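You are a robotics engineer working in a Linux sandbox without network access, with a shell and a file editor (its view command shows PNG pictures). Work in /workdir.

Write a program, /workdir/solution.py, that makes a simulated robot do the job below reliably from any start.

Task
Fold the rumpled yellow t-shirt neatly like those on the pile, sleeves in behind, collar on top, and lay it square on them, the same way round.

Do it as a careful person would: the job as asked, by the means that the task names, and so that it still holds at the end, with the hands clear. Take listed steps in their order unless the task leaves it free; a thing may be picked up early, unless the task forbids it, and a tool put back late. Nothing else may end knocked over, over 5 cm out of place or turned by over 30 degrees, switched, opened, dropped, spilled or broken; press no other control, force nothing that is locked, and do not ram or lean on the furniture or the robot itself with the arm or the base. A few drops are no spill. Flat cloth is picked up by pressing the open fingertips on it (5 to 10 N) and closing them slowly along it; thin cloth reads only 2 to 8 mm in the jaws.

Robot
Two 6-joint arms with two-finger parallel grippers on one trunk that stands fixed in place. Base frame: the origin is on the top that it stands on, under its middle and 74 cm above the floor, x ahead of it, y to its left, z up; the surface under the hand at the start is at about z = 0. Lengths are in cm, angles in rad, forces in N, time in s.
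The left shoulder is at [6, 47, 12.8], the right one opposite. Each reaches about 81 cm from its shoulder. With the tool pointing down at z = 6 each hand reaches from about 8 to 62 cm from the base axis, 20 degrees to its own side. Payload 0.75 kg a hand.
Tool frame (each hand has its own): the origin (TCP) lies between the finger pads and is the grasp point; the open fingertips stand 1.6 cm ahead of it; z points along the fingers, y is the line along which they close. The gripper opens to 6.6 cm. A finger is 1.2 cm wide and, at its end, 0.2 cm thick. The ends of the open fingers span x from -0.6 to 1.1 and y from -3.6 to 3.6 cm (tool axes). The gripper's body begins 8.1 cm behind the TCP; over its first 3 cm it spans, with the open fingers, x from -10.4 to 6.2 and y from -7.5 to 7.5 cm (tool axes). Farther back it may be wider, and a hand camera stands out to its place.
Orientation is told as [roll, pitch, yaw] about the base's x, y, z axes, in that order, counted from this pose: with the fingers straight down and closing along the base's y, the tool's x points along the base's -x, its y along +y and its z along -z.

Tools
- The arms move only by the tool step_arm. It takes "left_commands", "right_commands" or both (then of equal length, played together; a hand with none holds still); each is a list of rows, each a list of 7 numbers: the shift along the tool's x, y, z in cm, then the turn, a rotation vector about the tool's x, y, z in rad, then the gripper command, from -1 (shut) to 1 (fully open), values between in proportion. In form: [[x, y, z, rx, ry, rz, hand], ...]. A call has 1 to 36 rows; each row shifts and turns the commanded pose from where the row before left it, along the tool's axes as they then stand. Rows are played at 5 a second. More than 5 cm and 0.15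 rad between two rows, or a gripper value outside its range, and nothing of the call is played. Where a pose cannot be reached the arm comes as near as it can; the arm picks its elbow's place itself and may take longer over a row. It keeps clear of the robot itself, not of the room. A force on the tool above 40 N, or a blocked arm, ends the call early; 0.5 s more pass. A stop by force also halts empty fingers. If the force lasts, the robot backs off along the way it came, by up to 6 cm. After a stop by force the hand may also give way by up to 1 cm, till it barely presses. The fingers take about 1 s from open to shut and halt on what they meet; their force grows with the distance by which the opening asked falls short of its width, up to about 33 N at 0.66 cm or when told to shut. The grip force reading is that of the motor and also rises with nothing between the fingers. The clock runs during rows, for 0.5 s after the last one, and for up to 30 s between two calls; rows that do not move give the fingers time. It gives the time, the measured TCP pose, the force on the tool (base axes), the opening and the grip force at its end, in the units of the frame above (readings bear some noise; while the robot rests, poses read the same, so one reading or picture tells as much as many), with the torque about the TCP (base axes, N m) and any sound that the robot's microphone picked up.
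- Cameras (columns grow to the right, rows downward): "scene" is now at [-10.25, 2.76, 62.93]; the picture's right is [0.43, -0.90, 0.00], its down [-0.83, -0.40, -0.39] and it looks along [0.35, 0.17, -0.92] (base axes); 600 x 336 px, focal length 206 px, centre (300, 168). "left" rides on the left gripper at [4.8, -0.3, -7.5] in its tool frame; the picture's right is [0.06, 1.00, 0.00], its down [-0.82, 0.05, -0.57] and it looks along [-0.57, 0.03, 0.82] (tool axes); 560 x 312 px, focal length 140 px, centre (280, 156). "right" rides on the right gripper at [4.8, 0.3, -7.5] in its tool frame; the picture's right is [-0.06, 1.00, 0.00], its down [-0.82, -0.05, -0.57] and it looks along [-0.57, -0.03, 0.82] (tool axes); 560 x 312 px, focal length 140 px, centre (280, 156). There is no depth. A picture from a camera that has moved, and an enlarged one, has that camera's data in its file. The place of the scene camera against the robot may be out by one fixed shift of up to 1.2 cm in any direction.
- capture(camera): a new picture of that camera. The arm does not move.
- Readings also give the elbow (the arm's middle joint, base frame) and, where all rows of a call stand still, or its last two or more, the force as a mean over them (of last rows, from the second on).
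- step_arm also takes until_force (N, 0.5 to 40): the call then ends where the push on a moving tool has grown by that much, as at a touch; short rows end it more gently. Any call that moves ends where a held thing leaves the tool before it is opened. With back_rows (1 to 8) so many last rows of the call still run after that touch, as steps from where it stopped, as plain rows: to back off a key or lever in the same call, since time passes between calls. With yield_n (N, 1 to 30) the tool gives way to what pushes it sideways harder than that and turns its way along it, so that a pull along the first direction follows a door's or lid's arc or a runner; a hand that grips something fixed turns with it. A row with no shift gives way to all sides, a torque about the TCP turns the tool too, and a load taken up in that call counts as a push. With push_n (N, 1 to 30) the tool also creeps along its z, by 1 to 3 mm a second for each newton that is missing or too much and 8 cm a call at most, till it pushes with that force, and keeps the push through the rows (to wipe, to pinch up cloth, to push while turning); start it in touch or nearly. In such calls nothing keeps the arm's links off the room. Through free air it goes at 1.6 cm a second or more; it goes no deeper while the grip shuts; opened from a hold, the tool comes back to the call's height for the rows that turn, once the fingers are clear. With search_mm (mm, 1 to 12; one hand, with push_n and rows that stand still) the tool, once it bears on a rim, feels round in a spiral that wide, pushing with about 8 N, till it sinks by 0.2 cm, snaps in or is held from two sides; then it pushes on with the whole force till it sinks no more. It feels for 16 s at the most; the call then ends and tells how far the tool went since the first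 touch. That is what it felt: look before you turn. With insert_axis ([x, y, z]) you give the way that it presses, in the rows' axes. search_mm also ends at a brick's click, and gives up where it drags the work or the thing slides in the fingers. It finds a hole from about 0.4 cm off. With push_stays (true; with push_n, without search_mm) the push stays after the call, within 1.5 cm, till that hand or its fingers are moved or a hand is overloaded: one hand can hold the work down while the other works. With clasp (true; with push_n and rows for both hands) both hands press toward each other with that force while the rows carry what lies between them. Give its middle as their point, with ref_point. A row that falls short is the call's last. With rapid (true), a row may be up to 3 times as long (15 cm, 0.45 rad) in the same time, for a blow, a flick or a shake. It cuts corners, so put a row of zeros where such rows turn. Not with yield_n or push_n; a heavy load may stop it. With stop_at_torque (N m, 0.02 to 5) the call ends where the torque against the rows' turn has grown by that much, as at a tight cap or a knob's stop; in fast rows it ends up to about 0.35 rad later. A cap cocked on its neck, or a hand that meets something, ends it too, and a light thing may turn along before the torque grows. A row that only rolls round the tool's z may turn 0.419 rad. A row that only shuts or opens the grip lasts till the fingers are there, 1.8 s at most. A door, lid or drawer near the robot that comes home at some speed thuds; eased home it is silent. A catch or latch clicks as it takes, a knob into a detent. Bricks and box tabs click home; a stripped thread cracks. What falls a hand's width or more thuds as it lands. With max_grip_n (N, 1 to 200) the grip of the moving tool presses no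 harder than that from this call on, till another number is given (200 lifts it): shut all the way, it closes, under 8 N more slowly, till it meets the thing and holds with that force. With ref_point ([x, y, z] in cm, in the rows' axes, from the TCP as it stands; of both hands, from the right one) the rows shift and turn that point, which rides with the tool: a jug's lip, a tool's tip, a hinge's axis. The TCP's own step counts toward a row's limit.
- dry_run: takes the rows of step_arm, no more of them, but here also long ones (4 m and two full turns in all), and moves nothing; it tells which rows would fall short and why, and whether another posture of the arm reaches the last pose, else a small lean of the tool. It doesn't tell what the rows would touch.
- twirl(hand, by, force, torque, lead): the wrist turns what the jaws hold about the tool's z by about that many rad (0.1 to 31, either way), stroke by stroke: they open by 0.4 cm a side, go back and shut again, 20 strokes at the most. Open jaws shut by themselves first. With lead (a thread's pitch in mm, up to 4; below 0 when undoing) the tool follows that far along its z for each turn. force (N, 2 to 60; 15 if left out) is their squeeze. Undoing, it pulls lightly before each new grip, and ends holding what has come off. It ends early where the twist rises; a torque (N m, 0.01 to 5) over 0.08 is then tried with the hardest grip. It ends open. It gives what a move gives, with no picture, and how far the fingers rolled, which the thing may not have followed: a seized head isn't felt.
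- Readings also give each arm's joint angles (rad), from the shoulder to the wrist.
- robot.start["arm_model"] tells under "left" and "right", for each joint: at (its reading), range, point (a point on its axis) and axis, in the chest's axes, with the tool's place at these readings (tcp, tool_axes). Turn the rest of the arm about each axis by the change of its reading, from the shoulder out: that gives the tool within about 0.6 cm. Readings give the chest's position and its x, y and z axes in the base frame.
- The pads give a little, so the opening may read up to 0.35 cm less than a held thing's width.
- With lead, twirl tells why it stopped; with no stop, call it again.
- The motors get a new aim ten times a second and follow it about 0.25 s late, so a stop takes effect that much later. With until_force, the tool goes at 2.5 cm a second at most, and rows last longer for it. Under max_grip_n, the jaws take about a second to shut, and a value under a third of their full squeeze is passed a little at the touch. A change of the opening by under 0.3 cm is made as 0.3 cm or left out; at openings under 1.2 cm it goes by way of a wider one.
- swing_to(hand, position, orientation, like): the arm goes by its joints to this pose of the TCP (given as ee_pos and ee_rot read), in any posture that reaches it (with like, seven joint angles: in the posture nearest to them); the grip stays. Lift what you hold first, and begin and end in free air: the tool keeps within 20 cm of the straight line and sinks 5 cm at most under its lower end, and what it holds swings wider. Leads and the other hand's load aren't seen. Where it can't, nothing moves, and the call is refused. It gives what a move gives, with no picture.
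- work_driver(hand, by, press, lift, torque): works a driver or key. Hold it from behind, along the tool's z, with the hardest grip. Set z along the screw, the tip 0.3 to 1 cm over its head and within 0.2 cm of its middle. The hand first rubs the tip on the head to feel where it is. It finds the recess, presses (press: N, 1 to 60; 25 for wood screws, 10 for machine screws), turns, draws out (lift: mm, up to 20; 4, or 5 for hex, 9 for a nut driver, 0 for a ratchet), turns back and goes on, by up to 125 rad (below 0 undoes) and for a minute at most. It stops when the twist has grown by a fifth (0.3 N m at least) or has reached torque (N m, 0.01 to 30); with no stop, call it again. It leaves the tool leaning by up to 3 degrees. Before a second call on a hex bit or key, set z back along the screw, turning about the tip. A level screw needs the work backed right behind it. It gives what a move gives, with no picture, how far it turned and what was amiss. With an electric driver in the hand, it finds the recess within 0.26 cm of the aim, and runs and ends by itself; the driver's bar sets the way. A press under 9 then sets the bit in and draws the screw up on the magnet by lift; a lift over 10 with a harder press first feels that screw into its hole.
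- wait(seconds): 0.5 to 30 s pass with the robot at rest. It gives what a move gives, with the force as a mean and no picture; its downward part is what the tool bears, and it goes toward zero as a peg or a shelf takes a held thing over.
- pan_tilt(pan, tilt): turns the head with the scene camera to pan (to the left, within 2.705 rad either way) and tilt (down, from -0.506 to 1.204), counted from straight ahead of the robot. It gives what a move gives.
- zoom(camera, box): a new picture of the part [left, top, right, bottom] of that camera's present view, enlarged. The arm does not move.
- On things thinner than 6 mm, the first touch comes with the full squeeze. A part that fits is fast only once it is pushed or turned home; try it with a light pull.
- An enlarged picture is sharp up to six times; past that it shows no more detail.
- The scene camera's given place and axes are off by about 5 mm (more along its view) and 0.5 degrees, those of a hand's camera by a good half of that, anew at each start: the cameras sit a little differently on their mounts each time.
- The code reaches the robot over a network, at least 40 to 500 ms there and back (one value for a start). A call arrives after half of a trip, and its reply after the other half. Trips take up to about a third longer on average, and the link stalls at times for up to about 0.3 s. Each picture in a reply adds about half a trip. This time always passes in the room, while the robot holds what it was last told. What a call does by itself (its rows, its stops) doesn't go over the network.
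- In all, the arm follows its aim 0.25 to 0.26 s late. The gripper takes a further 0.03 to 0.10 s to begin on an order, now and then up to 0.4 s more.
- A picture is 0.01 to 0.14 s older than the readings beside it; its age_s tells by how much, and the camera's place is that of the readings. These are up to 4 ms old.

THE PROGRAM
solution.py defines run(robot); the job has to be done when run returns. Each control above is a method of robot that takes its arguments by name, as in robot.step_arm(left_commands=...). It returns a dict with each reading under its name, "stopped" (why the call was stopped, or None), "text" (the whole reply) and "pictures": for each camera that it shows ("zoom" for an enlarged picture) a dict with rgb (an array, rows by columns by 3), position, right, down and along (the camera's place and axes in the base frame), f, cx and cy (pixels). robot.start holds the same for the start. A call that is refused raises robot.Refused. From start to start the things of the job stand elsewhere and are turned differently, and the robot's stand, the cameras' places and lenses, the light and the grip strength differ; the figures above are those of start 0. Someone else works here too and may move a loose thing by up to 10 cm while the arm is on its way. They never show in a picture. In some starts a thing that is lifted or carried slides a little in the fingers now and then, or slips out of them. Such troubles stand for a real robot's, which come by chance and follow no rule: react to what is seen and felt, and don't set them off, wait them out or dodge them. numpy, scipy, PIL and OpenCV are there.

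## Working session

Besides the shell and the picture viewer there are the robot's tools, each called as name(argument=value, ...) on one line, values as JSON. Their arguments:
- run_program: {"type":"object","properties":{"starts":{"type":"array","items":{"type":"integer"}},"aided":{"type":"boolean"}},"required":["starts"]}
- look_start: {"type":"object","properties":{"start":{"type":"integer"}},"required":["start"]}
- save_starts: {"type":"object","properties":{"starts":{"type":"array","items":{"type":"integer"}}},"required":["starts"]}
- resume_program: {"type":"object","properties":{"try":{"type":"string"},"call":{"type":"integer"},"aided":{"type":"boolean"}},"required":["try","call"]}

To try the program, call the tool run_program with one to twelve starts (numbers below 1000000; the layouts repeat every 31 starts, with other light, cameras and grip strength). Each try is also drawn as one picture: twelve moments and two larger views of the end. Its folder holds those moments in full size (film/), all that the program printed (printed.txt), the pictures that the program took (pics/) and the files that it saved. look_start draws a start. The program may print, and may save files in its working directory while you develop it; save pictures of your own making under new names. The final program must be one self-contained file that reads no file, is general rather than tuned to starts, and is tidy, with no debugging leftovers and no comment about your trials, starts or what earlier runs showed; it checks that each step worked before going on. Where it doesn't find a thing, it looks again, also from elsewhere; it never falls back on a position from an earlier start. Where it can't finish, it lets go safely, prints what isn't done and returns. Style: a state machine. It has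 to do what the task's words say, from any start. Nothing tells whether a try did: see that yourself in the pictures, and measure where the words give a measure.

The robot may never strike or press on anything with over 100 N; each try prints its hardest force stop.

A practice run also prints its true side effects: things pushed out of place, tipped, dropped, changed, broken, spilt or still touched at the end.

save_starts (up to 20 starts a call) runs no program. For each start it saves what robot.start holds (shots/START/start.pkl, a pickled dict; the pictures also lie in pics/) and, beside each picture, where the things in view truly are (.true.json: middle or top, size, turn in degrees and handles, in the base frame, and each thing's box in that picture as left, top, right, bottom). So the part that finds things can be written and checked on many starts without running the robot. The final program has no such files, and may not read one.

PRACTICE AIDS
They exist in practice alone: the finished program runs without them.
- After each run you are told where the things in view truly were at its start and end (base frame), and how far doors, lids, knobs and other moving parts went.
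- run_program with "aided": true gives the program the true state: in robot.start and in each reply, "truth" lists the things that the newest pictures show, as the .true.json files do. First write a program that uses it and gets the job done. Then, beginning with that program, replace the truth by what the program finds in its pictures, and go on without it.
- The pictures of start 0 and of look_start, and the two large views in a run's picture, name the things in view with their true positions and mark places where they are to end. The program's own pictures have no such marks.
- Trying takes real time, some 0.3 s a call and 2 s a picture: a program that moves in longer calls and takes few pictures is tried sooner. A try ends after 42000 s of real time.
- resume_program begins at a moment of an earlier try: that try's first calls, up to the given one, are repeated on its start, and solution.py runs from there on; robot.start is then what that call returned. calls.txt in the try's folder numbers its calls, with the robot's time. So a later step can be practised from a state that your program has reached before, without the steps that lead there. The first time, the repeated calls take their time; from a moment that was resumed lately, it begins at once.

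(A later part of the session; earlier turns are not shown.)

```bash
cd /workdir; cat src/e_room.py; cat dev/ends.py
```

```text
# ---------------------------------------------------------------- the camera, the pile and the table

TABLE_GRID = Grid((-30, -70), (75, 70), 2)
CLOTH_HEIGHT = 0.5


def fingertip_pixel(view, backdrop, tip, axes):
    """Where the end of the shut fingers shows against the backdrop, or None."""
    expected = view.pixel(tip)
    along = unit(expected - view.pixel(tip - 4 * axes[:, 2]))
    per_cm = view.f / np.linalg.norm(tip - view.position)
    pixels = np.stack(np.indices(view.rgb.shape[:2])[::-1], -1) + 0.5
    before = backdrop.sample(backdrop.rgb, view.position + 50 * view.ray(pixels))
    ratio = ((cv2.GaussianBlur(view.rgb, (0, 0), 1.5) + 8.0) / (before + 8.0)).min(-1)
    ratio = np.clip(200 * ratio, 0, 200).astype(np.uint8)
    near = np.linalg.norm(pixels - expected, axis=-1) < 5 * per_cm
    if near.sum() < 100:
        return None
    limit = cv2.threshold(ratio[near], 0, 1, cv2.THRESH_OTSU)[0]
    fingers = patches(opened(near & (ratio <= limit), 5), per_cm ** 2)
    if not fingers:
        return None
    found = pixels[fingers[0]]
    reach = found @ along
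    end = found[reach > reach.max() - 0.35 * per_cm].mean(0)
    end += along * (reach.max() - end @ along)
    return end if np.linalg.norm(end - expected) < 4 * per_cm else None


def camera_correction(sightings):
    """The shift and turn of the scene camera that best explain (picture, point, pixel) sightings."""
    def residuals(correction):
        misses = []
        for picture, point, pixel in sightings:
            view = View(picture, correction)
            misses.append((view.pixel(point) - pixel) * np.linalg.norm(point - view.position) / view.f / 0.35)
        return np.concatenate(misses)

    spread = np.array([1.0, 1.0, 1.0, 0.012, 0.012, 0.012])
    best = least_squares(lambda x: np.concatenate([residuals(x * spread), x]), np.zeros(6),
                         loss="soft_l1", f_scale=1.5).x * spread
    return best, float(np.median(np.linalg.norm(residuals(best).reshape(-1, 2), axis=1)) * 0.35)


class Pile:
    """The stack of folded shirts; its frame lies in the middle of the top one."""

    HALF_SIZE = np.array([9.2, 11.2])
    PRINT = np.array([0.0, -4.8])
    HEIGHT = 6.2

    def __init__(self, frame):
        self.frame = frame

    def corners(self, margin=0.0, height=HEIGHT):
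        ring = self.frame.world(np.array([(1, 1), (-1, 1), (-1, -1), (1, -1)]) * (self.HALF_SIZE + margin))
        return np.vstack([at_height(ring, height), at_height(ring, 0.0)])

    def distance(self, points):
        return box_distance(self.frame.local(points), self.HALF_SIZE + 0.5)

    def shift_from(self, other):
        return float(np.linalg.norm(self.corners() - other.corners(), axis=1).max())


def top_of_pile(view):
    """The yellow patches at the pile's height that bear a print: (cloth, print) pairs of regions."""
    grid = Grid(TABLE_GRID.low, (75, 70), 5)
    cloth = view.sample(255 * yellow(view.rgb).astype(np.uint8), at_height(grid.points(), Pile.HEIGHT)) > 127
    colours = view.sample(view.rgb, at_height(grid.points(), Pile.HEIGHT))
    found = []
    for patch in patches(cloth, 200 * grid.per_cm ** 2):
        marks = opened(patch & ~cloth & (colours.max(-1) > 0.4 * np.median(colours[patch & cloth][:, 0])), 7)
        marks = patches(widened(marks, 9), 35 * grid.per_cm ** 2)
        if marks:
            found.append((Region(grid, patch), Region(grid, marks[0])))
    return sorted(found, key=lambda pair: -pair[1].area)


def fit_pile(view, cloth, mark):
    """Fits the top shirt's edges that face away from the camera, with the print off its middle."""
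    along = np.linspace(-0.7, 0.7, 12)[:, None]
    outwards = np.repeat([(1, 0), (-1, 0), (0, -1), (0, 1)], len(along), axis=0)
    rim = (outwards + np.tile(along, (4, 1)) * outwards[:, ::-1]) * (Pile.HALF_SIZE - (0.3, 0.4))

    def residuals(values):
        frame = Frame(values[:2], values[2] / 10)
        gaps = cloth.distance(frame.world(rim))
        hides_side = ((rim - frame.local(view.position)) * outwards).sum(-1) > 2
        gaps = np.where(hides_side, gaps, np.maximum(gaps, 0) + 0.1 * np.minimum(gaps, 0))
        return np.concatenate([gaps, np.tile(frame.local(mark.centre) - Pile.PRINT, 12)])

    starts = [np.array([*Frame(mark.centre, angle).world(-Pile.PRINT), 10 * angle])
              for angle in np.radians(np.arange(0, 360, 6))]
    start = min(starts, key=lambda values: np.minimum(np.abs(residuals(values)), 3).sum())
    best = least_squares(residuals, start, loss="cauchy", f_scale=0.6, diff_step=1e-3)
    return Pile(Frame(best.x[:2], wrapped(best.x[2] / 10))), float(np.abs(best.fun).mean())


class Table:
    """How far a point is from the table's edge and from the things that stand on it."""

    def __init__(self, view):
        floor = at_height(TABLE_GRID.points(), 0.0)
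        cloth = widened(view.sample(255 * yellow(view.rgb).astype(np.uint8), floor) > 0, 9)
        tone = np.log(cv2.medianBlur(view.sample(view.rgb, floor), 5) + 6.0)
        change = tone - np.median(tone[widened(cloth, 21) & ~cloth], axis=0)
        light = change.mean(-1)
        hue = np.linalg.norm(change - light[..., None], axis=-1)
        bare = patches(opened((np.abs(light + 0.2) < 0.8) & (hue < 0.12 - 0.1 * np.minimum(light, 0)), 5))[0]
        top = TABLE_GRID.filled(cv2.convexHull(TABLE_GRID.points()[bare].astype(np.float32))[:, 0])
        things = opened(top & ~bare & ~cloth, 9)
        things |= np.linalg.norm(floor, axis=-1) < POST_FOOT_RADIUS
        for shoulder in SHOULDER.values():
            things |= np.linalg.norm(floor[..., :2] - shoulder[:2], axis=-1) < ARM_FOOT_RADIUS
        self.top, self.things = Region(TABLE_GRID, top), Region(TABLE_GRID, things)


class Sight:
    """The shirt as one close-up shows it: its silhouette, where that is its own edge, its print and its ridges."""

    WHOLE_PRINT, STEEP_SHADE, NECKLINE_LIKENESS = 38.0, 0.15, 0.027

    def __init__(self, view, silhouette, plain, height):
        self.view, self.silhouette, self.plain = view, silhouette, plain
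        per_cm = silhouette.grid.per_cm
        points = silhouette.grid.points()
        colours = view.sample(view.rgb, at_height(points, height))
        lit = colours.max(-1) > 0.4 * np.median(colours[silhouette.mask][:, 0])
        inside = ~widened(~patches(widened(silhouette.mask, 25))[0], 33)
        marks = opened(inside & ~yellow(colours) & lit, 7)
        groups = patches(widened(marks, 15))
        self.marks = marks & groups[0] if groups else marks
        red, green, blue = np.moveaxis(colours.astype(float), -1, 0)
        self.print, self.red_print = points[self.marks], points[self.marks & (red > 1.7 * green) & (blue < green + 0.06 * red)]
        self.print_middle = None
        if len(self.print) > self.WHOLE_PRINT * per_cm ** 2:
            self.print_middle = np.array(cv2.minEnclosingCircle(self.print.astype(np.float32))[0])
        bare = ~widened(~yellow(colours), 9) & (silhouette.field < -1.0)
        light = np.log(colours[..., :2].sum(-1) + 10.0)
        shade = cv2.GaussianBlur(light * bare, (0, 0), 2.6) / (cv2.GaussianBlur(1.0 * bare, (0, 0), 2.6) + 1e-6)
        slopes = np.stack(np.gradient(shade), -1) * per_cm
        steep = bare & (np.linalg.norm(slopes, axis=-1) > self.STEEP_SHADE)
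        self.ridges, self.slopes = points[steep], slopes[steep]
        self.unevenness = np.where(bare, np.clip(np.linalg.norm(slopes, axis=-1) - 0.08, 0, 0.3), 0.3)
        lines = cv2.GaussianBlur(light, (0, 0), 2.2) - cv2.GaussianBlur(light, (0, 0), 0.75)
        self.seams = cv2.dilate(np.clip(lines, 0, 0.04) * bare, np.ones((2, 2)))

    def area_of(self, points, frame, middle, half_size):
        """The area that those of some points of the silhouette's grid cover which lie in a rectangle of a frame."""
        inside = box_distance(frame.local(points) - middle, half_size) < 0
        return float(inside.sum()) / self.silhouette.grid.per_cm ** 2

    def wrinkles(self, trunk):
        """The area of the ridges across a trunk, short of its seams and rounded edges; those along it hang out."""
        left, right = (min(trunk.reach(way, -trunk.length / 2) - 2, 12) for way in (-1, 1))
        return self.area_of(self.ridges[np.abs(self.slopes @ trunk.frame.v) > self.STEEP_SHADE], trunk.frame,
                            ((right - left) / 2, -2 - trunk.length / 2), ((right + left) / 2, trunk.length / 2 - 5))

    def fit_print(self, angle):
        """The frame of a whole print that points about this way, and how far folds have warped its pattern."""
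        marks = Region(self.silhouette.grid, self.marks)
        fit = least_squares(lambda values: marks.distance(Frame(values[:2], values[2] / 4).world(values[3] / 4 * PRINT_RIMS)),
                            [*self.print_middle, 4 * angle, 4.0])
        return Frame(fit.x[:2], fit.x[2] / 4), math.sqrt(np.mean(fit.fun ** 2))

    def collars(self, reach=10.0):
        """The likely collars whose outline is in plain view."""
        hidden = self.silhouette.outline[~self.plain]
        return [(error, frame) for error, frame in likely_collars(self.silhouette, reach)
                if (np.linalg.norm(hidden - frame.origin, axis=1) < 6).sum() < 12]

    def collar_above_print(self, reach):
        """The frame of the collar that fits with the place of the print, or None."""
        if self.print_middle is None:
            return None
        for error, collar in likely_collars(self.silhouette, reach):
            if error < 0.36 and np.linalg.norm((collar.local(self.print_middle) + (0, PRINT_DEPTH)) / (4, 2.5)) < 1:
                return collar
        return None

    def front_collar(self):
        """The frame of a collar whose deep neckline shows, with smooth cloth and any print in place below it, or None."""
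        silhouette, grid = self.silhouette, self.silhouette.grid
        normals = silhouette.normals(16)[::2]
        angles = np.add.outer(np.arctan2(normals[:, 1], normals[:, 0]), np.linspace(-0.4, 0.4, 9)).ravel()
        ups = direction(angles)
        necks = np.repeat(silhouette.outline[::2], 9, 0) + 0.3 * ups
        likeness = np.max([grid.pick(self.seams, laid(NECKLINE * scale, necks, ups)).mean(1)
                           for scale in lattice((0.93, 1, 1.07), np.linspace(0.72, 1.12, 9))], 0)
        likeness -= 0.015 * np.sqrt((silhouette.distance(laid(top_edge(4), necks, ups)) ** 2).mean(1))
        likeness -= 0.08 * grid.pick(self.unevenness, laid(NECKLINE[4:-4] - (0, 1.3), necks, ups)).mean(1)
        if len(self.print):
            stray = np.linalg.norm(self.print[::1 + len(self.print) // 40] - laid((0, -14), necks, ups), axis=-1)
            doubt = 0.008 * np.maximum(stray - 5.8, 0).mean(1)
            if len(self.red_print):
                petals = self.red_print[::1 + len(self.red_print) // 40] - laid((0, -10), necks, ups)
                aside = np.abs(petals[..., 0] * ups[:, 1:] - petals[..., 1] * ups[:, :1])
                doubt += 0.008 * np.maximum(aside - 1.8, 0).mean(1) + 0.003 * np.maximum(np.linalg.norm(petals, axis=-1).min(1) - 1, 0)
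            likeness += 0.012 - np.minimum(doubt, 0.03)
        best = likeness.argmax()
        return Frame(necks[best], angles[best]) if likeness[best] > self.NECKLINE_LIKENESS else None

    def neck(self, angle):
        """The frame at the neck of a folded shirt that points about this way, or None."""
        if self.print_middle is None:
            return None
        frame = Frame(self.print_middle, angle)
        outline = frame.local(self.silhouette.outline)
        frame = frame.moved((0, outline[farthest(outline, 1, 1, 0)[0], 1] + 0.3))
        collar = self.collar_above_print(8)
        if collar is not None and np.linalg.norm(collar.origin - frame.origin) < 3.5:
            return frame.moved(frame.local(collar.origin) * (0.6, 1))
        return frame

    def neck_opposite(self, hems):
        """The frame at the neck as told by the print and a hem that fits with its place, or None."""
        for doubt, hem, _ in hems if self.print_middle is not None else ():
            if doubt < 6 and np.linalg.norm((hem.local(self.print_middle) - (0, LENGTH - PRINT_DEPTH)) / (3.5, 4)) < 1:
                return self.neck(hem.angle)
        return None

    def trunk(self, neck, open_side=0):
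        return Trunk(self.silhouette.outline, self.plain, neck, open_side)


class Eyes:
    """The scene camera and what it has shown of the pile and the table."""

    PAN, TILT = 0.0, 1.2
    PILE_MARGIN = 1.2

    def __init__(self, robot):
        self.robot = robot
        self.correction, self.calibrated = np.zeros(6), False
        self.overview = self.pile = self.table = None

    def turn_head(self, pan=PAN, tilt=TILT):
        self.robot.pan_tilt(pan=pan, tilt=tilt)

    def capture(self):
        self.overview = View(self.robot.capture(camera="scene")["pictures"]["scene"], self.correction)
        return self.overview

    def enlarge(self, points, margin):
        """The raw picture of the part of the view that holds these points."""
        around = np.reshape(points, (-1, 1, 3)) + margin * np.array([(1, 1, 0), (1, -1, 0), (-1, 1, 0), (-1, -1, 0)])
        pixels = self.overview.pixel(around.reshape(-1, 3))
        size = np.array(self.overview.rgb.shape[1::-1])
        low = np.clip(pixels.min(0), 0, size - 20)
        high = np.clip(pixels.max(0), low + 20, size)
        return self.robot.zoom(camera="scene", box=[*low.tolist(), *high.tolist()])["pictures"]["zoom"]

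    def close_up(self, points, margin):
        return View(self.enlarge(points, margin), self.correction)

    def find_pile(self, tolerance=0.8):
        """Looks for the pile in the newest overview, near where it was; keeps the last sighting if it is covered."""
        found = [fit_pile(self.overview, *pair) for pair in top_of_pile(self.overview)]
        found = [(pile, error) for pile, error in found if self.pile is None or pile.shift_from(self.pile) < 18]
        pile, error = min(found, key=lambda entry: entry[1], default=(None, math.inf))
        if error < tolerance:
            self.pile = pile
        return error

    def shadow(self, corners, grid, height):
        """The part of a level plane that shows in line with the body between these corners."""
        corners = self.overview.on_plane(self.overview.pixel(corners), height * UP, UP)
        return Region(grid, grid.filled(cv2.convexHull(corners[:, :2].astype(np.float32))[:, 0]))

    def behind_pile(self, margin):
        return self.shadow(self.pile.corners(margin), TABLE_GRID, CLOTH_HEIGHT)

    def _cloth(self, view, grid, height, beside_pile=True):
        mask = yellow(view.rgb) & ~(view.covered_by(self.pile.corners(self.PILE_MARGIN)) & beside_pile)
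        mask = view.sample(255 * mask.astype(np.uint8), at_height(grid.points(), height)) > 127
        return patches(opened(mask, 3), 30 * grid.per_cm ** 2)

    def find_shirt(self, height=CLOTH_HEIGHT):
        """The shirt beside the pile, or None if the newest overview does not show it."""
        rough = self._cloth(self.overview, TABLE_GRID, height)
        if not rough:
            return None
        points = TABLE_GRID.points()[rough[0]]
        view = self.close_up(at_height(points[::7], 0.0), 4)
        grid = Grid(points.min(0) - 8, points.max(0) + 8, 6)
        fine = self._cloth(view, grid, height)
        if not fine:
            return None
        silhouette = Region(grid, fine[0])
        room = np.minimum(self.behind_pile(self.PILE_MARGIN).distance(silhouette.outline),
                          -self.table.top.distance(silhouette.outline))
        return Sight(view, silhouette, room > 0.6, height)

    def look_at_pile(self, height):
        """The whole pile as it shows with a shirt on it whose top lies at this height, or None."""
        middle = self.pile.frame.origin
        view, grid = self.close_up(at_height(middle, height), 18), Grid(middle - 24, middle + 24, 6)
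        cloth = self._cloth(view, grid, height, beside_pile=False)
        return Sight(view, Region(grid, cloth[0]), None, height) if cloth else None
import sys; sys.path.insert(0,'/workdir/dev')
from past import *
def ends(pattern='/workdir/runs/03[0-9]_start*'):
  for run in sorted(glob.glob(pattern)):
    if not glob.glob(run+'/states.txt'): continue
    st={int(l.split(' ',1)[0]):eval(l.split(' ',1)[1]) for l in open(run+'/states.txt')}
    fs=[f for f in sorted(glob.glob(run+'/pics/*.png'),key=lambda f:int(f.split('/')[-1].split('_')[0])) if not f.split('/')[-1].startswith('000')]
    calls=[l.split() for l in open(run+'/calls.txt') if re.match(r'\d+ ',l)]
    shots=[int(c[0]) for c in calls if c[-1] in('capture','zoom')]; F=dict(zip(shots,fs))
    for n,d in st.items():
        if d.get('state')!='CHECK_PILE' or n not in F: continue
        e=Eyes(None); e.correction=np.array(d['correction']); e.pile=Pile(Frame(d['pile'][:2],d['pile'][2]))
        sc=max(k for k in F if k<n and F[k].endswith('scene.png')); e.robot=Replay(F[sc],F[n]); e.capture()
        yield run.split('/')[-1].replace('start',''),e,e.look_at_pile(8.8); break
if __name__=='__main__':
  tiles=[]
  for name,e,s in ends():
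    if s is None or s.print_middle is None: print(name,'no print'); continue
    P=e.pile.frame; mark,warp=s.fit_print(P.angle); grid=s.silhouette.grid
    best=(-1,)
    for da in np.linspace(-.3,.3,7):
        spots=lattice(np.arange(-3,3.1,.25),np.arange(10.5,16.6,.25)); necks=Frame(mark.origin,P.angle).world(spots); ups=np.tile(direction(P.angle+da),(len(necks),1))
        for sc in lattice((.9,1,1.07),np.linspace(.72,1.12,5)):
            lk=grid.pick(s.seams,laid(NECKLINE*sc,necks,ups)).mean(1)
            k=lk.argmax()
            if lk[k]>best[0]: best=(lk[k],necks[k],P.angle+da,sc)
    print(name,'like %.4f'%best[0],'neck',P.local(best[1]).round(1),'from print',Frame(mark.origin,P.angle).local(best[1]).round(1),'da %.1f'%(best[2]-P.angle),best[3].round(2),'print',P.local(mark.origin).round(1),'warp %.2f'%warp)
    t=(np.arange(300)+.5)/9-16.7; im=s.view.sample(s.view.rgb,at_height(P.world(np.stack(np.meshgrid(t,-t),-1)),8.8))[...,::-1].copy()
    for p in P.local(Frame(best[1],best[2]).world(NECKLINE*best[3]))[::3]: cv2.circle(im,(int((p[0]+16.7)*9),int((16.7-p[1])*9)),1,(255,0,0),-1)
    cv2.putText(im,name+' %.3f'%best[0],(2,14),0,.5,(255,255,255),1); tiles.append(im)
  while len(tiles)%6: tiles.append(tiles[0]*0)
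  cv2.imwrite('/workdir/view/a.png',np.vstack([np.hstack(tiles[k:k+6]) for k in range(0,len(tiles),6)]))
```

```bash
cd /workdir; cat src/b_motion.py; cat dev/layer.py; cat dev/variants.py; sed -n 283,292p src/i_job.py; cat /tmp/pk.py
```

```text
# ---------------------------------------------------------------- motion

class Arms:
    """Moves both hands through poses, each the fingertips' place and the tool's axes in the base frame.

    Rows are queued, and flush() plays them in short calls.
    """

    ROW_SHIFT, ROW_TURN = 4.5, 0.14
    ROWS_PER_CALL, ROWS_WITH_CLOTH = 16, 9
    LARGEST_LAG, LARGEST_MISTURN, FRICTION, EMPTY = 5.5, 0.6, 3.0, 0.04

    def __init__(self, robot):
        self.robot = robot
        self.reading = robot.start
        self.rows = []
        self.aim = {side: self.pose(side) for side in SIDES}
        self.told = dict(self.aim)
        self.opening = {side: self.width(side) for side in SIDES}

    def pose(self, side):
        axes = Rotation.from_euler("xyz", self.reading[side + "_ee_rot"]).as_matrix() @ TOOL_DOWN
        return np.array(self.reading[side + "_ee_pos"], float) + axes @ FINGERTIP, axes

    def place(self, side):
        return self.pose(side)[0]

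    def lag(self, side):
        """How far the soft joints have left a hand from its aim."""
        return self.place(side) - self.aim[side][0]

    def width(self, side):
        return float(self.reading[side + "_grip_width"])

    def push(self, side):
        """How hard a hand that has just come down presses on what is under it."""
        return self.reading[side + "_ft_force"][2] - self.FRICTION

    def holds_cloth(self, side):
        return self.opening[side] == 0 and self.EMPTY < self.width(side) < 2.5

    def resync(self):
        """Starts afresh from where the hands are measured to be."""
        self.rows = []
        self.reading = self.robot.wait(seconds=0.5)
        self.aim = {side: self.pose(side) for side in SIDES}
        self.told = dict(self.aim)
        self.opening = {side: 0.0 if self.width(side) < 1.2 else self.width(side) for side in SIDES}

    def step(self, poses, openings=None):
        """Queues one row: the hands' aims, their openings and which of them move."""
        poses, openings = {side: within_reach(side, *pose) for side, pose in poses.items()}, openings or {}
        self.aim, self.opening = {**self.aim, **poses}, {**self.opening, **openings}
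        self.rows.append((self.aim, self.opening, {*poses, *openings}))

    def pause(self, sides, rows):
        for _ in range(rows):
            self.step({side: self.aim[side] for side in sides})

    def work_fingers(self, openings, rows, shifts=None):
        """Queues an even change of the openings; a slight roll keeps the rows from waiting for the fingers."""
        starts = {side: (*self.aim[side], self.opening[side]) for side in openings}
        for row in range(1, rows + 1):
            roll, share = turn((0, 0, 0.004 * (row % 2))), row / rows
            self.step({side: (point + share * shifts[side] if shifts else point, axes @ roll)
                       for side, (point, axes, _) in starts.items()},
                      {side: (1 - share) * opening + share * openings[side] for side, (_, _, opening) in starts.items()})

    def flush(self):
        while self.rows:
            most = self.ROWS_WITH_CLOTH if any(self.EMPTY < self.width(side) < 2.5 for side in SIDES) else self.ROWS_PER_CALL
            size = math.ceil(len(self.rows) / math.ceil(len(self.rows) / most))
            self.rows = self.rows[self._play(self.rows[:size]):]

    def _play(self, rows):
        """Plays rows in one call and tells how many it got through.

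        The call ends early at a row that a hand cannot quite reach, or in which cloth gives way between the fingers.
        """
        sides = [side for side in SIDES if any(side in moving for _, _, moving in rows)]
        commands = {side: self._commands(side, rows) for side in sides}
        self.reading = self.robot.step_arm(**{side + "_commands": commands[side][0] for side in sides})
        stop = str(self.reading["stopped"] or "")
        short = dict(re.findall(r"(left|right) hand out of reach\D*(\d+)", self.reading["text"]))
        slip = re.search(r"row (\d+) \((left|right) hand\): the held thing left", stop)
        if slip and self.width(slip[2]) > self.EMPTY:
            short = dict.fromkeys(sides, slip[1])
        elif stop:
            raise Setback("a move was stopped: " + stop)
        played = min([len(rows), *(max(int(row), 1) for row in short.values())])
        for side in sides:
            self.told[side] = self.pose(side) if side in short else commands[side][1][played - 1]
            point, axes = rows[played - 1][0][side]
            if (np.linalg.norm(self.place(side) - point) > self.LARGEST_LAG
                    or np.linalg.norm(turn_between(self.told[side][1], axes)) > self.LARGEST_MISTURN):
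                raise Setback("a hand fell short of its pose")
        return played

    def _commands(self, side, rows):
        """A hand's commands for some rows, each cut to what the robot accepts, and the poses that they lead to."""
        (point, axes), commands, poses = self.told[side], [], []
        for aim, opening, _ in rows:
            twist = shortened(turn_between(axes, aim[side][1]), 0.148)
            swept = (turn(twist) - np.eye(3)) @ FINGERTIP
            shift = shortened(axes.T @ (aim[side][0] - point) - swept, 4.9)
            point, axes = point + axes @ (shift + swept), axes @ turn(twist)
            commands.append([*shift.tolist(), *twist.tolist(), float(min(2 * opening[side] / FULL_OPENING - 1, 1))])
            poses.append((point, axes))
        return commands, poses

    def queue(self, ways, speed=ROW_SHIFT, openings=None):
        """Queues the hands' lists of (point, axes or None) to be gone through together, at speed cm a row."""
        here = {side: self.aim[side] for side in ways}
        fine = []
        for index in range(max(map(len, ways.values()))):
            goal = {}
            for side, way in ways.items():
                point, axes = way[min(index, len(way) - 1)]
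                goal[side] = np.asarray(point, float), here[side][1] if axes is None else axes
            count = 1 + int(8 * self._rows_needed(here, goal, speed))
            fine += [{side: within_reach(side, *pose) for side, pose in poses.items()}
                     for poses in self._between(here, goal, count)]
            here = goal
        for poses, following in zip(fine, fine[1:] + [None]):
            if following is None or self._rows_needed(self.aim, following, speed) > 1:
                count = 1 + int(self._rows_needed(self.aim, poses, self.ROW_SHIFT))
                for row in self._between(self.aim, poses, count):
                    self.step(row, openings)

    def move(self, ways, speed=ROW_SHIFT, openings=None):
        self.queue(ways, speed, openings)
        self.flush()

    @staticmethod
    def _between(starts, ends, count):
        lines = {side: (*starts[side], point - starts[side][0], turn_between(starts[side][1], axes))
                 for side, (point, axes) in ends.items()}
        return [{side: (point + share * shift, axes @ turn(share * twist))
                 for side, (point, axes, shift, twist) in lines.items()} for share in np.arange(1, count + 1) / count]

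    def _rows_needed(self, starts, ends, speed):
        return max(max(np.linalg.norm(point - starts[side][0]) / speed,
                       np.linalg.norm(turn_between(starts[side][1], axes)) / self.ROW_TURN)
                   for side, (point, axes) in ends.items())

    def swing(self, side, point, axes):
        """Goes to a pose by the joints, which frees a stuck arm and makes its aim exact again."""
        angles = Rotation.from_matrix(axes @ TOOL_DOWN).as_euler("xyz")
        self.reading = self.robot.swing_to(hand=side, position=(point - axes @ FINGERTIP).tolist(),
                                           orientation=angles.tolist(), like=[0.0, -0.3, 0.0, 1.7, 0.0, 1.7, 0.0])
        self.told[side] = (point, axes) if np.linalg.norm(self.place(side) - point) < 3 else self.pose(side)
        self.aim = {**self.aim, side: self.told[side]}


# ================================================================ development layer
import json, os, re, sys, time, traceback
np.set_printoptions(precision=1, suppress=True, linewidth=220)


class Spy:
    def __init__(S, r): S.r = r; S.start = r.start; S.Refused = r.Refused; S.n = 0; S.t = r.start.get('time', 0); S.last = None; S.truth = None; S.times = open('times.txt', 'w')
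    def __getattr__(S, k):
        f = getattr(S.r, k)
        def g(**a):
            t = time.time(); o = f(**a); S.n += 1; dt = time.time() - t
            S.times.write('%d %s %d %.1f %.0f\n' % (S.n, k, len(a.get('left_commands') or a.get('right_commands') or ()), o.get('time', S.t) - S.t, dt)); S.times.flush()
            if dt > 330: print('   SLOW', S.n, k, '%.1f s sim %.0f s real' % (o.get('time', S.t) - S.t, dt), flush=True)
            S.t = o.get('time', S.t)
            if k in ('capture', 'zoom') and o.get('truth'):
                S.truth = [t for t in o['truth'] if t.get('name') == 'yellow t-shirt']
                with open('truth.txt', 'a') as fh: fh.write('%d %s\n' % (S.n, json.dumps([t for t in o['truth'] if 't-shirt' in t.get('name', '')])))
            if k in ('step_arm', 'swing_to'):
                S.last = o; extra = [l for l in o.get('text', '').split('\n') if not re.match(r'(time|left_|right_|chest|head|left joints|right joints)', l)]
                extra = [l for l in extra if 'so far' not in l]
                if extra: print('   TEXT', S.n, ' / '.join(extra)[:330], flush=True)
            return o
        return g


class Canvas:
    def __init__(S, view, frame, half=32, ppc=7, z=0.4):
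        S.f = frame; S.half = half; S.ppc = ppc; t = (np.arange(2 * half * ppc) + .5) / ppc - half
        S.im = view.sample(view.rgb, at_height(S.f.world(np.stack(np.meshgrid(t, -t), -1)), z))[..., ::-1].copy()
    def px(S, p): l = S.f.local(p); return np.round(np.stack([l[..., 0] + S.half, S.half - l[..., 1]], -1) * S.ppc - .5).astype(np.int32)
    def dot(S, p, col, r=3):
        for q in np.atleast_2d(S.px(np.array(p))): cv2.circle(S.im, tuple(map(int, q)), r, col, -1)


class DevHands(Hands):
    def logged(S, f, poses, thick, *args):
        a = S.arms; j = S.job; S.L = {s: [] for s in poses}; flush = a.flush; t = j.robot.t
        def logged():
            flush()
            for s, (p, _) in poses.items():
                shut = a.opening[s] == 0
                S.L[s].append('z%.1f F%.0f' % (a.place(s)[2], a.reading[s + '_ft_force'][2]) + (' e%s W%.2f' % ((a.place(s) - p)[:2], a.width(s)) if shut else ''))
        a.flush = logged
        try: return f(poses, *args)
        finally:
            a.flush = flush
            for s, (p, A) in poses.items():
                print('     press %s r=%.0f tilt=%.0f' % (s[0], np.linalg.norm((p - SHOULDER[s])[:2]), np.degrees(np.linalg.norm(lean_of(A)))), '>'.join(S.L[s]), '%.0fs' % (j.robot.t - t), flush=True)
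                j.dots.append((a.place(s), (0, 0, 255)))
    def pinch(S, poses, opening, both=()): S.logged(super().pinch, poses, False, opening, both)
    def scoop(S, side, point, axes): return S.logged(lambda poses: Hands.scoop(S, side, point, axes), {side: (point, axes)}, True)
    def carry(S, leg, speed, rest=0):
        a = S.arms; j = S.job; late = j.last_move is State.LAY_ON_PILE and len(leg) == 2
        if j.V.get('verbose'):
            c = [max(float(pose_costs(s, *leg[s][k], j.eyes.pile, leg[OTHER[s]][k][0] if len(leg) == 2 else None)) for s in leg) for k in range(len(next(iter(leg.values()))))]
            if max(c) > 6: print('     costs', np.round(c))
        super().carry(leg, speed, rest)
        if j.V.get('verbose') == 1: print('     carry', j.clock(), ' | '.join('%s %s lag%s w%.2f q%s' % (s[0], a.place(s), a.lag(s), a.width(s), np.array(a.reading[s + '_joint angles'])[[0, 1, 3, 4, 5, 6]]) for s in leg))
        if j.last_move is State.FOLD_SIDES and len(leg['left']) == 1 and not j.puppet and a.place('left')[2] > 5:
            q = (a.place('left') + a.place('right')) / 2; j.snap('fan', at_height(q, 5), 26); j.truth(j.laid_in, q)
        if late and not j.puppet:
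            q = (a.place('left') + a.place('right')) / 2; j.snap('held', at_height(q, q[2] / 2 + 2), max(22, q[2] * .7))
            j.truth(j.laid_in if j.last_move is State.FOLD_IN_HALF else Frame(q[:2], heading(a.place('left') - a.place('right')) + QUARTER * j.survey.edge_of['left']), q)
    def lay(S, leg, speed, exact=1):
        super().lay(leg, speed, exact); a = S.arms; j = S.job
        print('     laid', j.clock(), ' | '.join('%s err%s w%.2f' % (s[0], a.place(s) - leg[s][-1][0], a.width(s)) for s in leg), flush=True); j.dots = [(a.place(s), (255, 0, 0)) for s in leg]


class Dev(Job):
    def __init__(S, robot, V, puppet=None):
        super().__init__(Spy(robot)); S.V = V; S.hands = DevHands(S.arms); S.hands.job = S; S.t0 = time.time(); S.k = 0; S.dots = []; S.puppet = puppet
        for k, v in V.items():
            for o in (S, S.hands):
                if hasattr(o, k): setattr(o, k, v)
            if k in globals(): globals()[k] = np.array(v) if isinstance(v, list) else v
        find = S.eyes.find_pile
        def logged(*a):
            p = S.eyes.pile; e = find(*a); d = S.eyes.pile.shift_from(p) if p else 0
            if a or d > .5 or e > .3: print('   find_pile err %.2f shift %.1f' % (e, d))
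            return e
        S.eyes.find_pile = logged
        for st in State: setattr(S, st.value, S.wrap(st, getattr(S, st.value)))
    def truth(S, F, hands=None):
        L = lambda p: '(%.1f %.1f %.1f)' % (*F.local(p), p[2])
        for t in S.robot.truth or []: print('       truth', '' if hands is None else 'hands' + L(hands), 'neck', L(t['neck']) if 'neck' in t else '', 'own', ' '.join(map(L, t.get('own_corners', []))), 'top', t.get('top_z'), 'open', t.get('lies_open'), '' if hands is not None else 'corners ' + ' '.join(map(L, t.get('corners', []))), flush=True)
    def clock(S): return '[%d] %.0fs/%.0f' % (S.robot.n, S.robot.t, time.time() - S.t0)
    def wrap(S, st, f):
        def g():
            if st is not State.ASSESS: print(S.clock(), st.name, flush=True)
            try: r = f()
            except (Setback, S.robot.Refused):
                a = S.arms; print('   SETBACK', S.clock(), ' | '.join('%s %s w%.2f q%s' % (s[0], a.place(s), a.width(s), np.array(a.reading[s + '_joint angles'])[[0, 1, 3, 4, 5, 6]]) for s in SIDES), flush=True)
                if not S.puppet: S.snap('setback')
                raise
            if S.puppet: S.puppet.after(st, S)
            return r
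        return g
    def save(S, tag, im): S.k += 1; cv2.imwrite(f'd{S.k:02d}_{tag}.png', im)
    def snap(S, tag, pt=None, m=20, hands=()):
        e = S.eyes
        if pt is None: S.save(tag, S.robot.capture(camera='scene')['pictures']['scene']['rgb'][:, 130:470, ::-1].copy())
        else: S.save(tag, e.enlarge(np.array([pt + m * UP * .7, pt - m * UP * .7]), m * .6)['rgb'][:, 132:468, ::-1].copy())
        for s in hands: S.save(tag + '_' + s, S.robot.capture(camera=s)['pictures'][s]['rgb'][:, 100:460, ::-1].copy())
    def calibrate(S):
        if S.puppet: S.eyes.turn_head(); S.hands.go(Hands.REST, dict.fromkeys(SIDES, 0.0)); S.eyes.calibrated = True; return State.ASSESS
        r = super().calibrate(); print('   cal', [round(float(x), 4) for x in S.eyes.correction]); return r
    def _cheapest(S, options, kind=Plan):
        t = time.process_time()
        try: best = super()._cheapest(options, kind)
        except OutOfReach:
            print('   no plan', [(round(float(o[0]), 1), round(kind(S.eyes.pile, *o[1]).cost, 1)) for o in options]); raise
        S.plan = p = best[0]
        def tell(s, k):
            (q, R), (o, _) = ([p.starts[x], *(l[x][-1] for l in p.legs)][k] for x in (s, OTHER[s] if len(p.starts) == 2 else s))
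            if kind is Plan or len(p.starts) == 1: return round(math.degrees(yaw_of(R))), round(math.degrees(np.linalg.norm(lean_of(R))))
            e = S.survey.edge_of[s]; sw, seat = p.seats[s]; B = turn(-heading(o - q) * UP) @ R @ seat.T; a = Rotation.from_matrix(B).as_euler('XZY', degrees=True)
            return '%.0f/%.0f/%.0f' % (-a[2] + 32, -e * a[0], -e * a[1]) if k else 'sw%.0f/%.0f' % (math.degrees(wrapped(heading(seat[:, 1]), math.pi)), math.degrees(math.asin(abs(seat[2, 0]) / .848)))
        print('   plan', [round(float(o[0]), 1) for o in options], round(p.cost, 1), *(['droop %.2f' % p.droop] if kind is EdgePlan else []), [(x.world((0, -21)).round().tolist(), round(math.degrees(x.angle))) if isinstance(x, Frame) else x for x in best[1:]],
              {s[0]: [tell(s, k) for k in range(len(p.legs) + 1)] for s in p.starts}, '%.1fs' % (time.process_time() - t), flush=True)
        if S.puppet: S.puppet.planned(S, best)
        return best
    def _judge_packet(S):
        r = super()._judge_packet(); t = S.trunk
        if t is not None and t.length < 30: print('   packet', r, 'stay %.1f' % S.survey.packet(t.frame, S._inside_creases(GRIP_FROM_FOLD - t.length, 0), np.zeros((1, 2)))[0], {s: (round(float(c), 1), d) for s, (c, d) in S._shifts().items()})
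        return r
    def _draw_trail(S, c, cuff):
        r = super()._draw_trail(c, cuff)
        if S.puppet: S.puppet.trail(*r, cuff)
        return r
    def _far_end(S, trail):
        p = super()._far_end(trail); print('   far end', [round(float(np.linalg.norm(S.arms.place(s) - p.point) + 4), 1) for s in SIDES if S.arms.holds_cloth(s)], S.clock()); S.truth(trail); return p
    def _straight_sides(S):
        r = super()._straight_sides(); s = S.sight
        for w in (1, -1):
            t = s.trunk(S.collar, w); e = t.sides[w]
            print('     side %d: %s len %.1f side(r %.2f s %.2f%s) hem(r %.2f s %.2f%s) print %.1f wr %.0f shoulder %.1f' % (w, '%.2f' % r[w][0] if w in r else 'no', t.length, e.roughness, e.slope, '' if e.seen else ' unseen', t.hem.roughness, t.hem.slope, '' if t.hem.seen else ' unseen', t.frame.local(s.print_middle)[0], s.wrinkles(t), s.silhouette.distance(t.frame.world((w * 10.5, -4)))))
        return r
    def assess(S):
        S.trunk = None; first = S.survey is None; r = super().assess(); s = S.sight; t = S.trunk
        if first: print('   pile', S.eyes.pile.frame.origin, '%.0f' % math.degrees(S.eyes.pile.frame.angle), 'strips', {f'{k[0]}{k[1][0]}': (round(c, 1), F.world((0, -21)).round().tolist(), round(math.degrees(F.angle))) for k, (c, F) in S.survey.strips.items()})
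        o = '%s look area %.0f print %.0f' % (S.clock(), s.silhouette.area, len(s.print) / 36)
        if not t: o += ' collar %.2f %s hems %s' % (likely_collars(s.silhouette)[0][0], 'none' if S.collar is None else 'up' if S.face_up else 'down', [round(h[0], 1) for h in likely_hems(s.silhouette)[:2]])
        if t: o += ' | len %.1f top %.1f hem(r %.2f s %.2f) ' % (t.length, t.top, t.hem.roughness, t.hem.slope) + ' '.join('side%d(%.1f..%.1f r %.2f b %.1f%s)' % (w, t.reach(w, -5), t.reach(w, 3 - t.length), e.roughness, e.bulge, '' if e.seen else ' unseen') for w, e in t.sides.items()) + ' print %s wr %.0f' % (t.frame.local(s.print_middle), s.wrinkles(t))
        print(o, flush=True)
        if t or S.collar: S.truth(t.frame if t else S.collar)
        if t:
            C = Canvas(s.view, t.frame.moved((0, -21)), 26, 9, .8) if t.length > 28 else Canvas(s.view, t.frame.moved((0, -11)), 18, 13, 1.3)
            for u in (-9, 9): C.dot(t.frame.world([(u, v) for v in range(-44, 3, 3)]), (255, 255, 255), 1)
            C.dot(t.frame.origin, (0, 255, 0), 2)
        else:
            C = Canvas(s.view, Frame(s.silhouette.centre, S.collar.angle if S.collar else 0))
            if S.collar: C.dot(S.collar.world([(0, 0), (0, -3), (12.5, -2.8), (-12.5, -2.8)]), (0, 255, 0), 2)
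        for p, c in S.dots[-4:]: C.dot(p[:2], c)
        S.dots = []; S.save('look_' + r.value, C.im); S.dump(); return r
    def dump(S):
        F = S.laid_in; d = dict(correction=S.eyes.correction.tolist(), last_move=S.last_move and S.last_move.name, laid_in=F and [*F.origin.tolist(), F.angle], lays=S.lays, shakes=S.shakes)
        with open('states.txt', 'a') as fh: fh.write('%d %r\n' % (S.robot.n, d))
    def load(S, d):
        S.eyes.correction = np.array(d['correction']); S.eyes.calibrated = True; S.last_move = d['last_move'] and State[d['last_move']]; S.lays = d.get('lays', 0); S.shakes = d.get('shakes', 0)
        S.laid_in = d['laid_in'] and Frame(d['laid_in'][:2], d['laid_in'][2])
        for s in SIDES: S.arms.swing(s, *S.arms.aim[s])
        if 'pile' in d: S.eyes.pile = Pile(Frame(d['pile'][:2], d['pile'][2]))
        return State[d.get('state', 'ASSESS')]
    def check_pile(S):
        if S.puppet: S.hands.park(); return State.DONE
        S.sight = None; r = super().check_pile(); e = S.eyes; Pf = e.pile.frame
        if S.sight is not None:
            C = Canvas(S.sight.view, Pf, 20, 11, 8.4); C.dot(resampled(e.pile.corners()[:4, :2], 1.5), (0, 0, 255), 1); S.save('end', C.im)
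            S.truth(Pf); print('   END pile', [round(float(x), 2) for x in (*Pf.origin, Pf.angle)], r, S.sight.print_middle is not None and np.round(S._faults_on_pile(), 2).tolist())
        with open('states.txt', 'a') as fh: fh.write('%d %r\n' % (S.robot.n, dict(correction=e.correction.tolist(), last_move='LAY_ON_PILE', laid_in=None, pile=[*Pf.origin.tolist(), Pf.angle], state='CHECK_PILE')))
        return r


def run(robot):
    out = sys.stdout; sys.stdout = open('log.txt', 'w'); no = int((re.findall(r'start(\d+)', os.getcwd()) or [0])[-1]); V = {**BASE, **VAR.get(no, {})}; print(VAR.get(no))
    puppet = Puppet(robot, True, V) if V.get('air') else None; job = Dev(puppet or robot, V, puppet)
    try: job.run(job.load(V['resume']) if V.get('resume') else State.CALIBRATE)
    except Exception: traceback.print_exc(file=sys.stdout); print('CRASH', job.clock())
    print('FINISHED', job.clock(), 'setbacks', job.setbacks); sys.stdout.flush(); sys.stdout = out


BASE = dict(air=0, verbose=1, TIME_LIMIT=260, LAST_RESTART=200, MOST_SETBACKS=3)
VAR = {}
        """The pinch at the far end of the trailing shirt."""
        self.eyes.capture()
        sight = self.eyes.find_shirt()
        if sight is None:
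            raise Setback("the trailing shirt does not show")
        cloth = sight.silhouette.grid.points()[sight.silhouette.mask]
        tip = cloth[trail.local(cloth)[:, 1].argmin()]
        inwards = unit(cloth[np.linalg.norm(cloth - tip, axis=1) < 4].mean(0) - tip)
        return Pinch(tip + 2.0 * inwards, heading(inwards) + QUARTER, strictness=1)

import sys; sys.path.insert(0,'/workdir/dev')
from folded import *
for name,n,d,e,s,T in folded('/workdir/runs/03[012]_start*'):
    F=Frame(d['laid_in'][:2],d['laid_in'][2]); nk=s.neck(F.angle) if s else None
    if nk is None: print(name,n,'no neck'); continue
    t=s.trunk(nk); off=abs(t.reach(1,-5)-t.reach(-1,-5)-t.frame.local(s.print_middle)[0])/2
    mark,warp=s.fit_print(t.frame.angle)
    sh=[t.outline[farthest(t.outline,1,1,w*7.5)[0],1] for w in (-1,1)]
    print(name,n,'P' if t.length<30 else 'S','len %.1f w %.1f/%.1f off %.1f warp %.2f rot %.2f hem %.2f bulge %.1f %.1f shoulders %.1f %.1f'%(t.length+t.top,t.width(-4),t.width(3-t.length),off,warp,mark.angle-t.frame.angle,t.hem.slope,t.sides[-1].bulge,t.sides[1].bulge,*sh), 'top',T.get('top_z'))
```

```bash
cd /workdir; for s in 152 146 131 126 149; do echo "== $s"; grep -E '^\[|far end|side -?1:|SETBACK|^[a-z_]+:' runs/032_start$s/log.txt | cut -c1-170 | awk '/SHAKE_OUT/{n++} n>=2 || /look/ && 0' ; done
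```

```text
== 152
[87] 157s/3963 SHAKE_OUT
   far end [30.4] [99] 178s/4489
   far end [39.0] [113] 205s/5244
[126] 231s/6348 look area 518 print 0 collar 0.31 up hems [38.9, 59.4]
[126] 231s/6348 LAY_BY_SHOULDERS
   SETBACK [142] 261s/6992 l [59.3 27.   1.1] w0.00 q[ 0.2  0.8  1.   0.3  1.2 -1.3] | r [49.5  6.1  2.1] w0.20 q[ 0.9  0.8  1.1 -0.4  0.5  0.5]
lay_by_shoulders: the fingers did not catch the cloth
[143] 261s/6996 RECOVER
[152] 274s/7214 look area 512 print 0 collar 0.34 up hems [22.6, 37.0]
[152] 274s/7214 GIVE_UP
== 146
[114] 195s/4628 SHAKE_OUT
   far end [44.5] [126] 216s/5121
[145] 251s/6108 look area 718 print 14 collar 0.35 none hems [6.7, 14.3]
[145] 251s/6108 SHAKE_OUT
   far end [47.4] [158] 272s/6560
[171] 296s/6916 look area 810 print 0 collar 0.40 none hems [5.8, 12.2]
[171] 296s/6916 GIVE_UP
== 131
[84] 141s/3578 SHAKE_OUT
   far end [42.0] [97] 163s/4028
[112] 190s/4871 look area 682 print 0 collar 0.43 none hems [13.9, 17.3]
[112] 190s/4872 SHAKE_OUT
   far end [43.3] [124] 209s/5348
     side 1: no len 30.9 side(r 0.05 s -0.15) hem(r 1.35 s -1.12) print 8.8 wr 1 shoulder -1.8
     side -1: no len 41.0 side(r 1.15 s -0.28) hem(r 6.40 s 0.22) print 3.0 wr 0 shoulder 1.7
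[138] 236s/6311 look area 815 print 51 collar 0.35 up hems [11.0, 17.2]
[138] 236s/6312 LAY_BY_SHOULDERS
   SETBACK [138] 236s/6313 l [33.1 46.8 24. ] w3.46 q[ 0.  -0.3  1.8  0.   1.6 -0.5] | r [ 32.8 -46.8  23.3] w3.54 q[ 0.  -0.3  1.8  0.   1.6  0.3]
lay_by_shoulders: the hands cannot work there
[139] 236s/6316 SHAKE_OUT
   SETBACK [153] 263s/6516 l [57.7 38.8  1.1] w0.00 q[0.2 0.7 1.1 0.  1.3 0.7] | r [ 32.9 -46.9  23.7] w3.54 q[-0.  -0.3  1.8  0.   1.6  0.3]
shake_out: the fingers did not catch the cloth
[154] 263s/6520 RECOVER
     side 1: no len 30.1 side(r 0.04 s -0.19) hem(r 1.26 s -1.03) print 8.3 wr 1 shoulder -1.1
     side -1: no len 28.5 side(r 1.86 s -0.55) hem(r 2.59 s 1.61) print 1.0 wr 0 shoulder -0.5
[163] 273s/6629 look area 818 print 51 collar 0.35 up hems [10.5, 18.7]
[163] 273s/6629 GIVE_UP
== 126
[85] 143s/3480 SHAKE_OUT
   far end [29.9] [98] 164s/3919
   far end [43.6] [112] 189s/4486
     side 1: no len 34.6 side(r 0.14 s 0.04) hem(r 0.25 s 0.01) print -0.3 wr 14 shoulder -4.2
     side -1: no len 34.6 side(r 0.04 s -0.02) hem(r 0.07 s 0.02) print 0.2 wr 12 shoulder -2.3
[125] 211s/5174 look area 1198 print 70 collar 0.41 up hems [3.6, 9.8]
[125] 211s/5174 LAY_BY_SHOULDERS
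     side 1: no len 30.6 side(r 0.23 s -0.00) hem(r 0.16 s 0.06) print 0.1 wr 3 shoulder -5.5
     side -1: no len 30.6 side(r 0.04 s -0.02) hem(r 0.05 s 0.02) print 0.2 wr 3 shoulder -5.1
[140] 240s/6045 look area 1091 print 63 collar 0.30 up hems [1.1, 11.7]
[140] 240s/6045 LAY_BY_HEM
     side 1: 1.06 len 40.7 side(r 0.29 s -0.06) hem(r 0.38 s -0.03) print 0.0 wr 2 shoulder -2.3
     side -1: 1.00 len 40.8 side(r 0.08 s -0.08) hem(r 0.07 s 0.08) print 0.4 wr 1 shoulder -2.0
[155] 268s/6630 look area 1329 print 62 collar 0.08 up hems [2.2, 12.7]
[155] 268s/6631 GIVE_UP
== 149
[57] 96s/2600 SHAKE_OUT
   far end [33.6] [69] 117s/3125
   far end [38.3] [82] 143s/3825
[95] 168s/4727 look area 511 print 0 collar 0.37 none hems [44.7, 46.6]
[95] 168s/4727 SHAKE_OUT
   far end [46.7] [108] 191s/5359
[121] 216s/6259 look area 788 print 0 collar 0.17 down hems [27.3, 28.8]
[121] 216s/6259 LAY_BY_SHOULDERS
[136] 246s/6810 look area 1060 print 36 collar 0.38 up hems [3.8]
[136] 246s/6810 LAY_BY_SHOULDERS
[152] 279s/7395 look area 1057 print 22 collar 0.39 down hems [0.9, 3.2]
[152] 279s/7395 GIVE_UP
```

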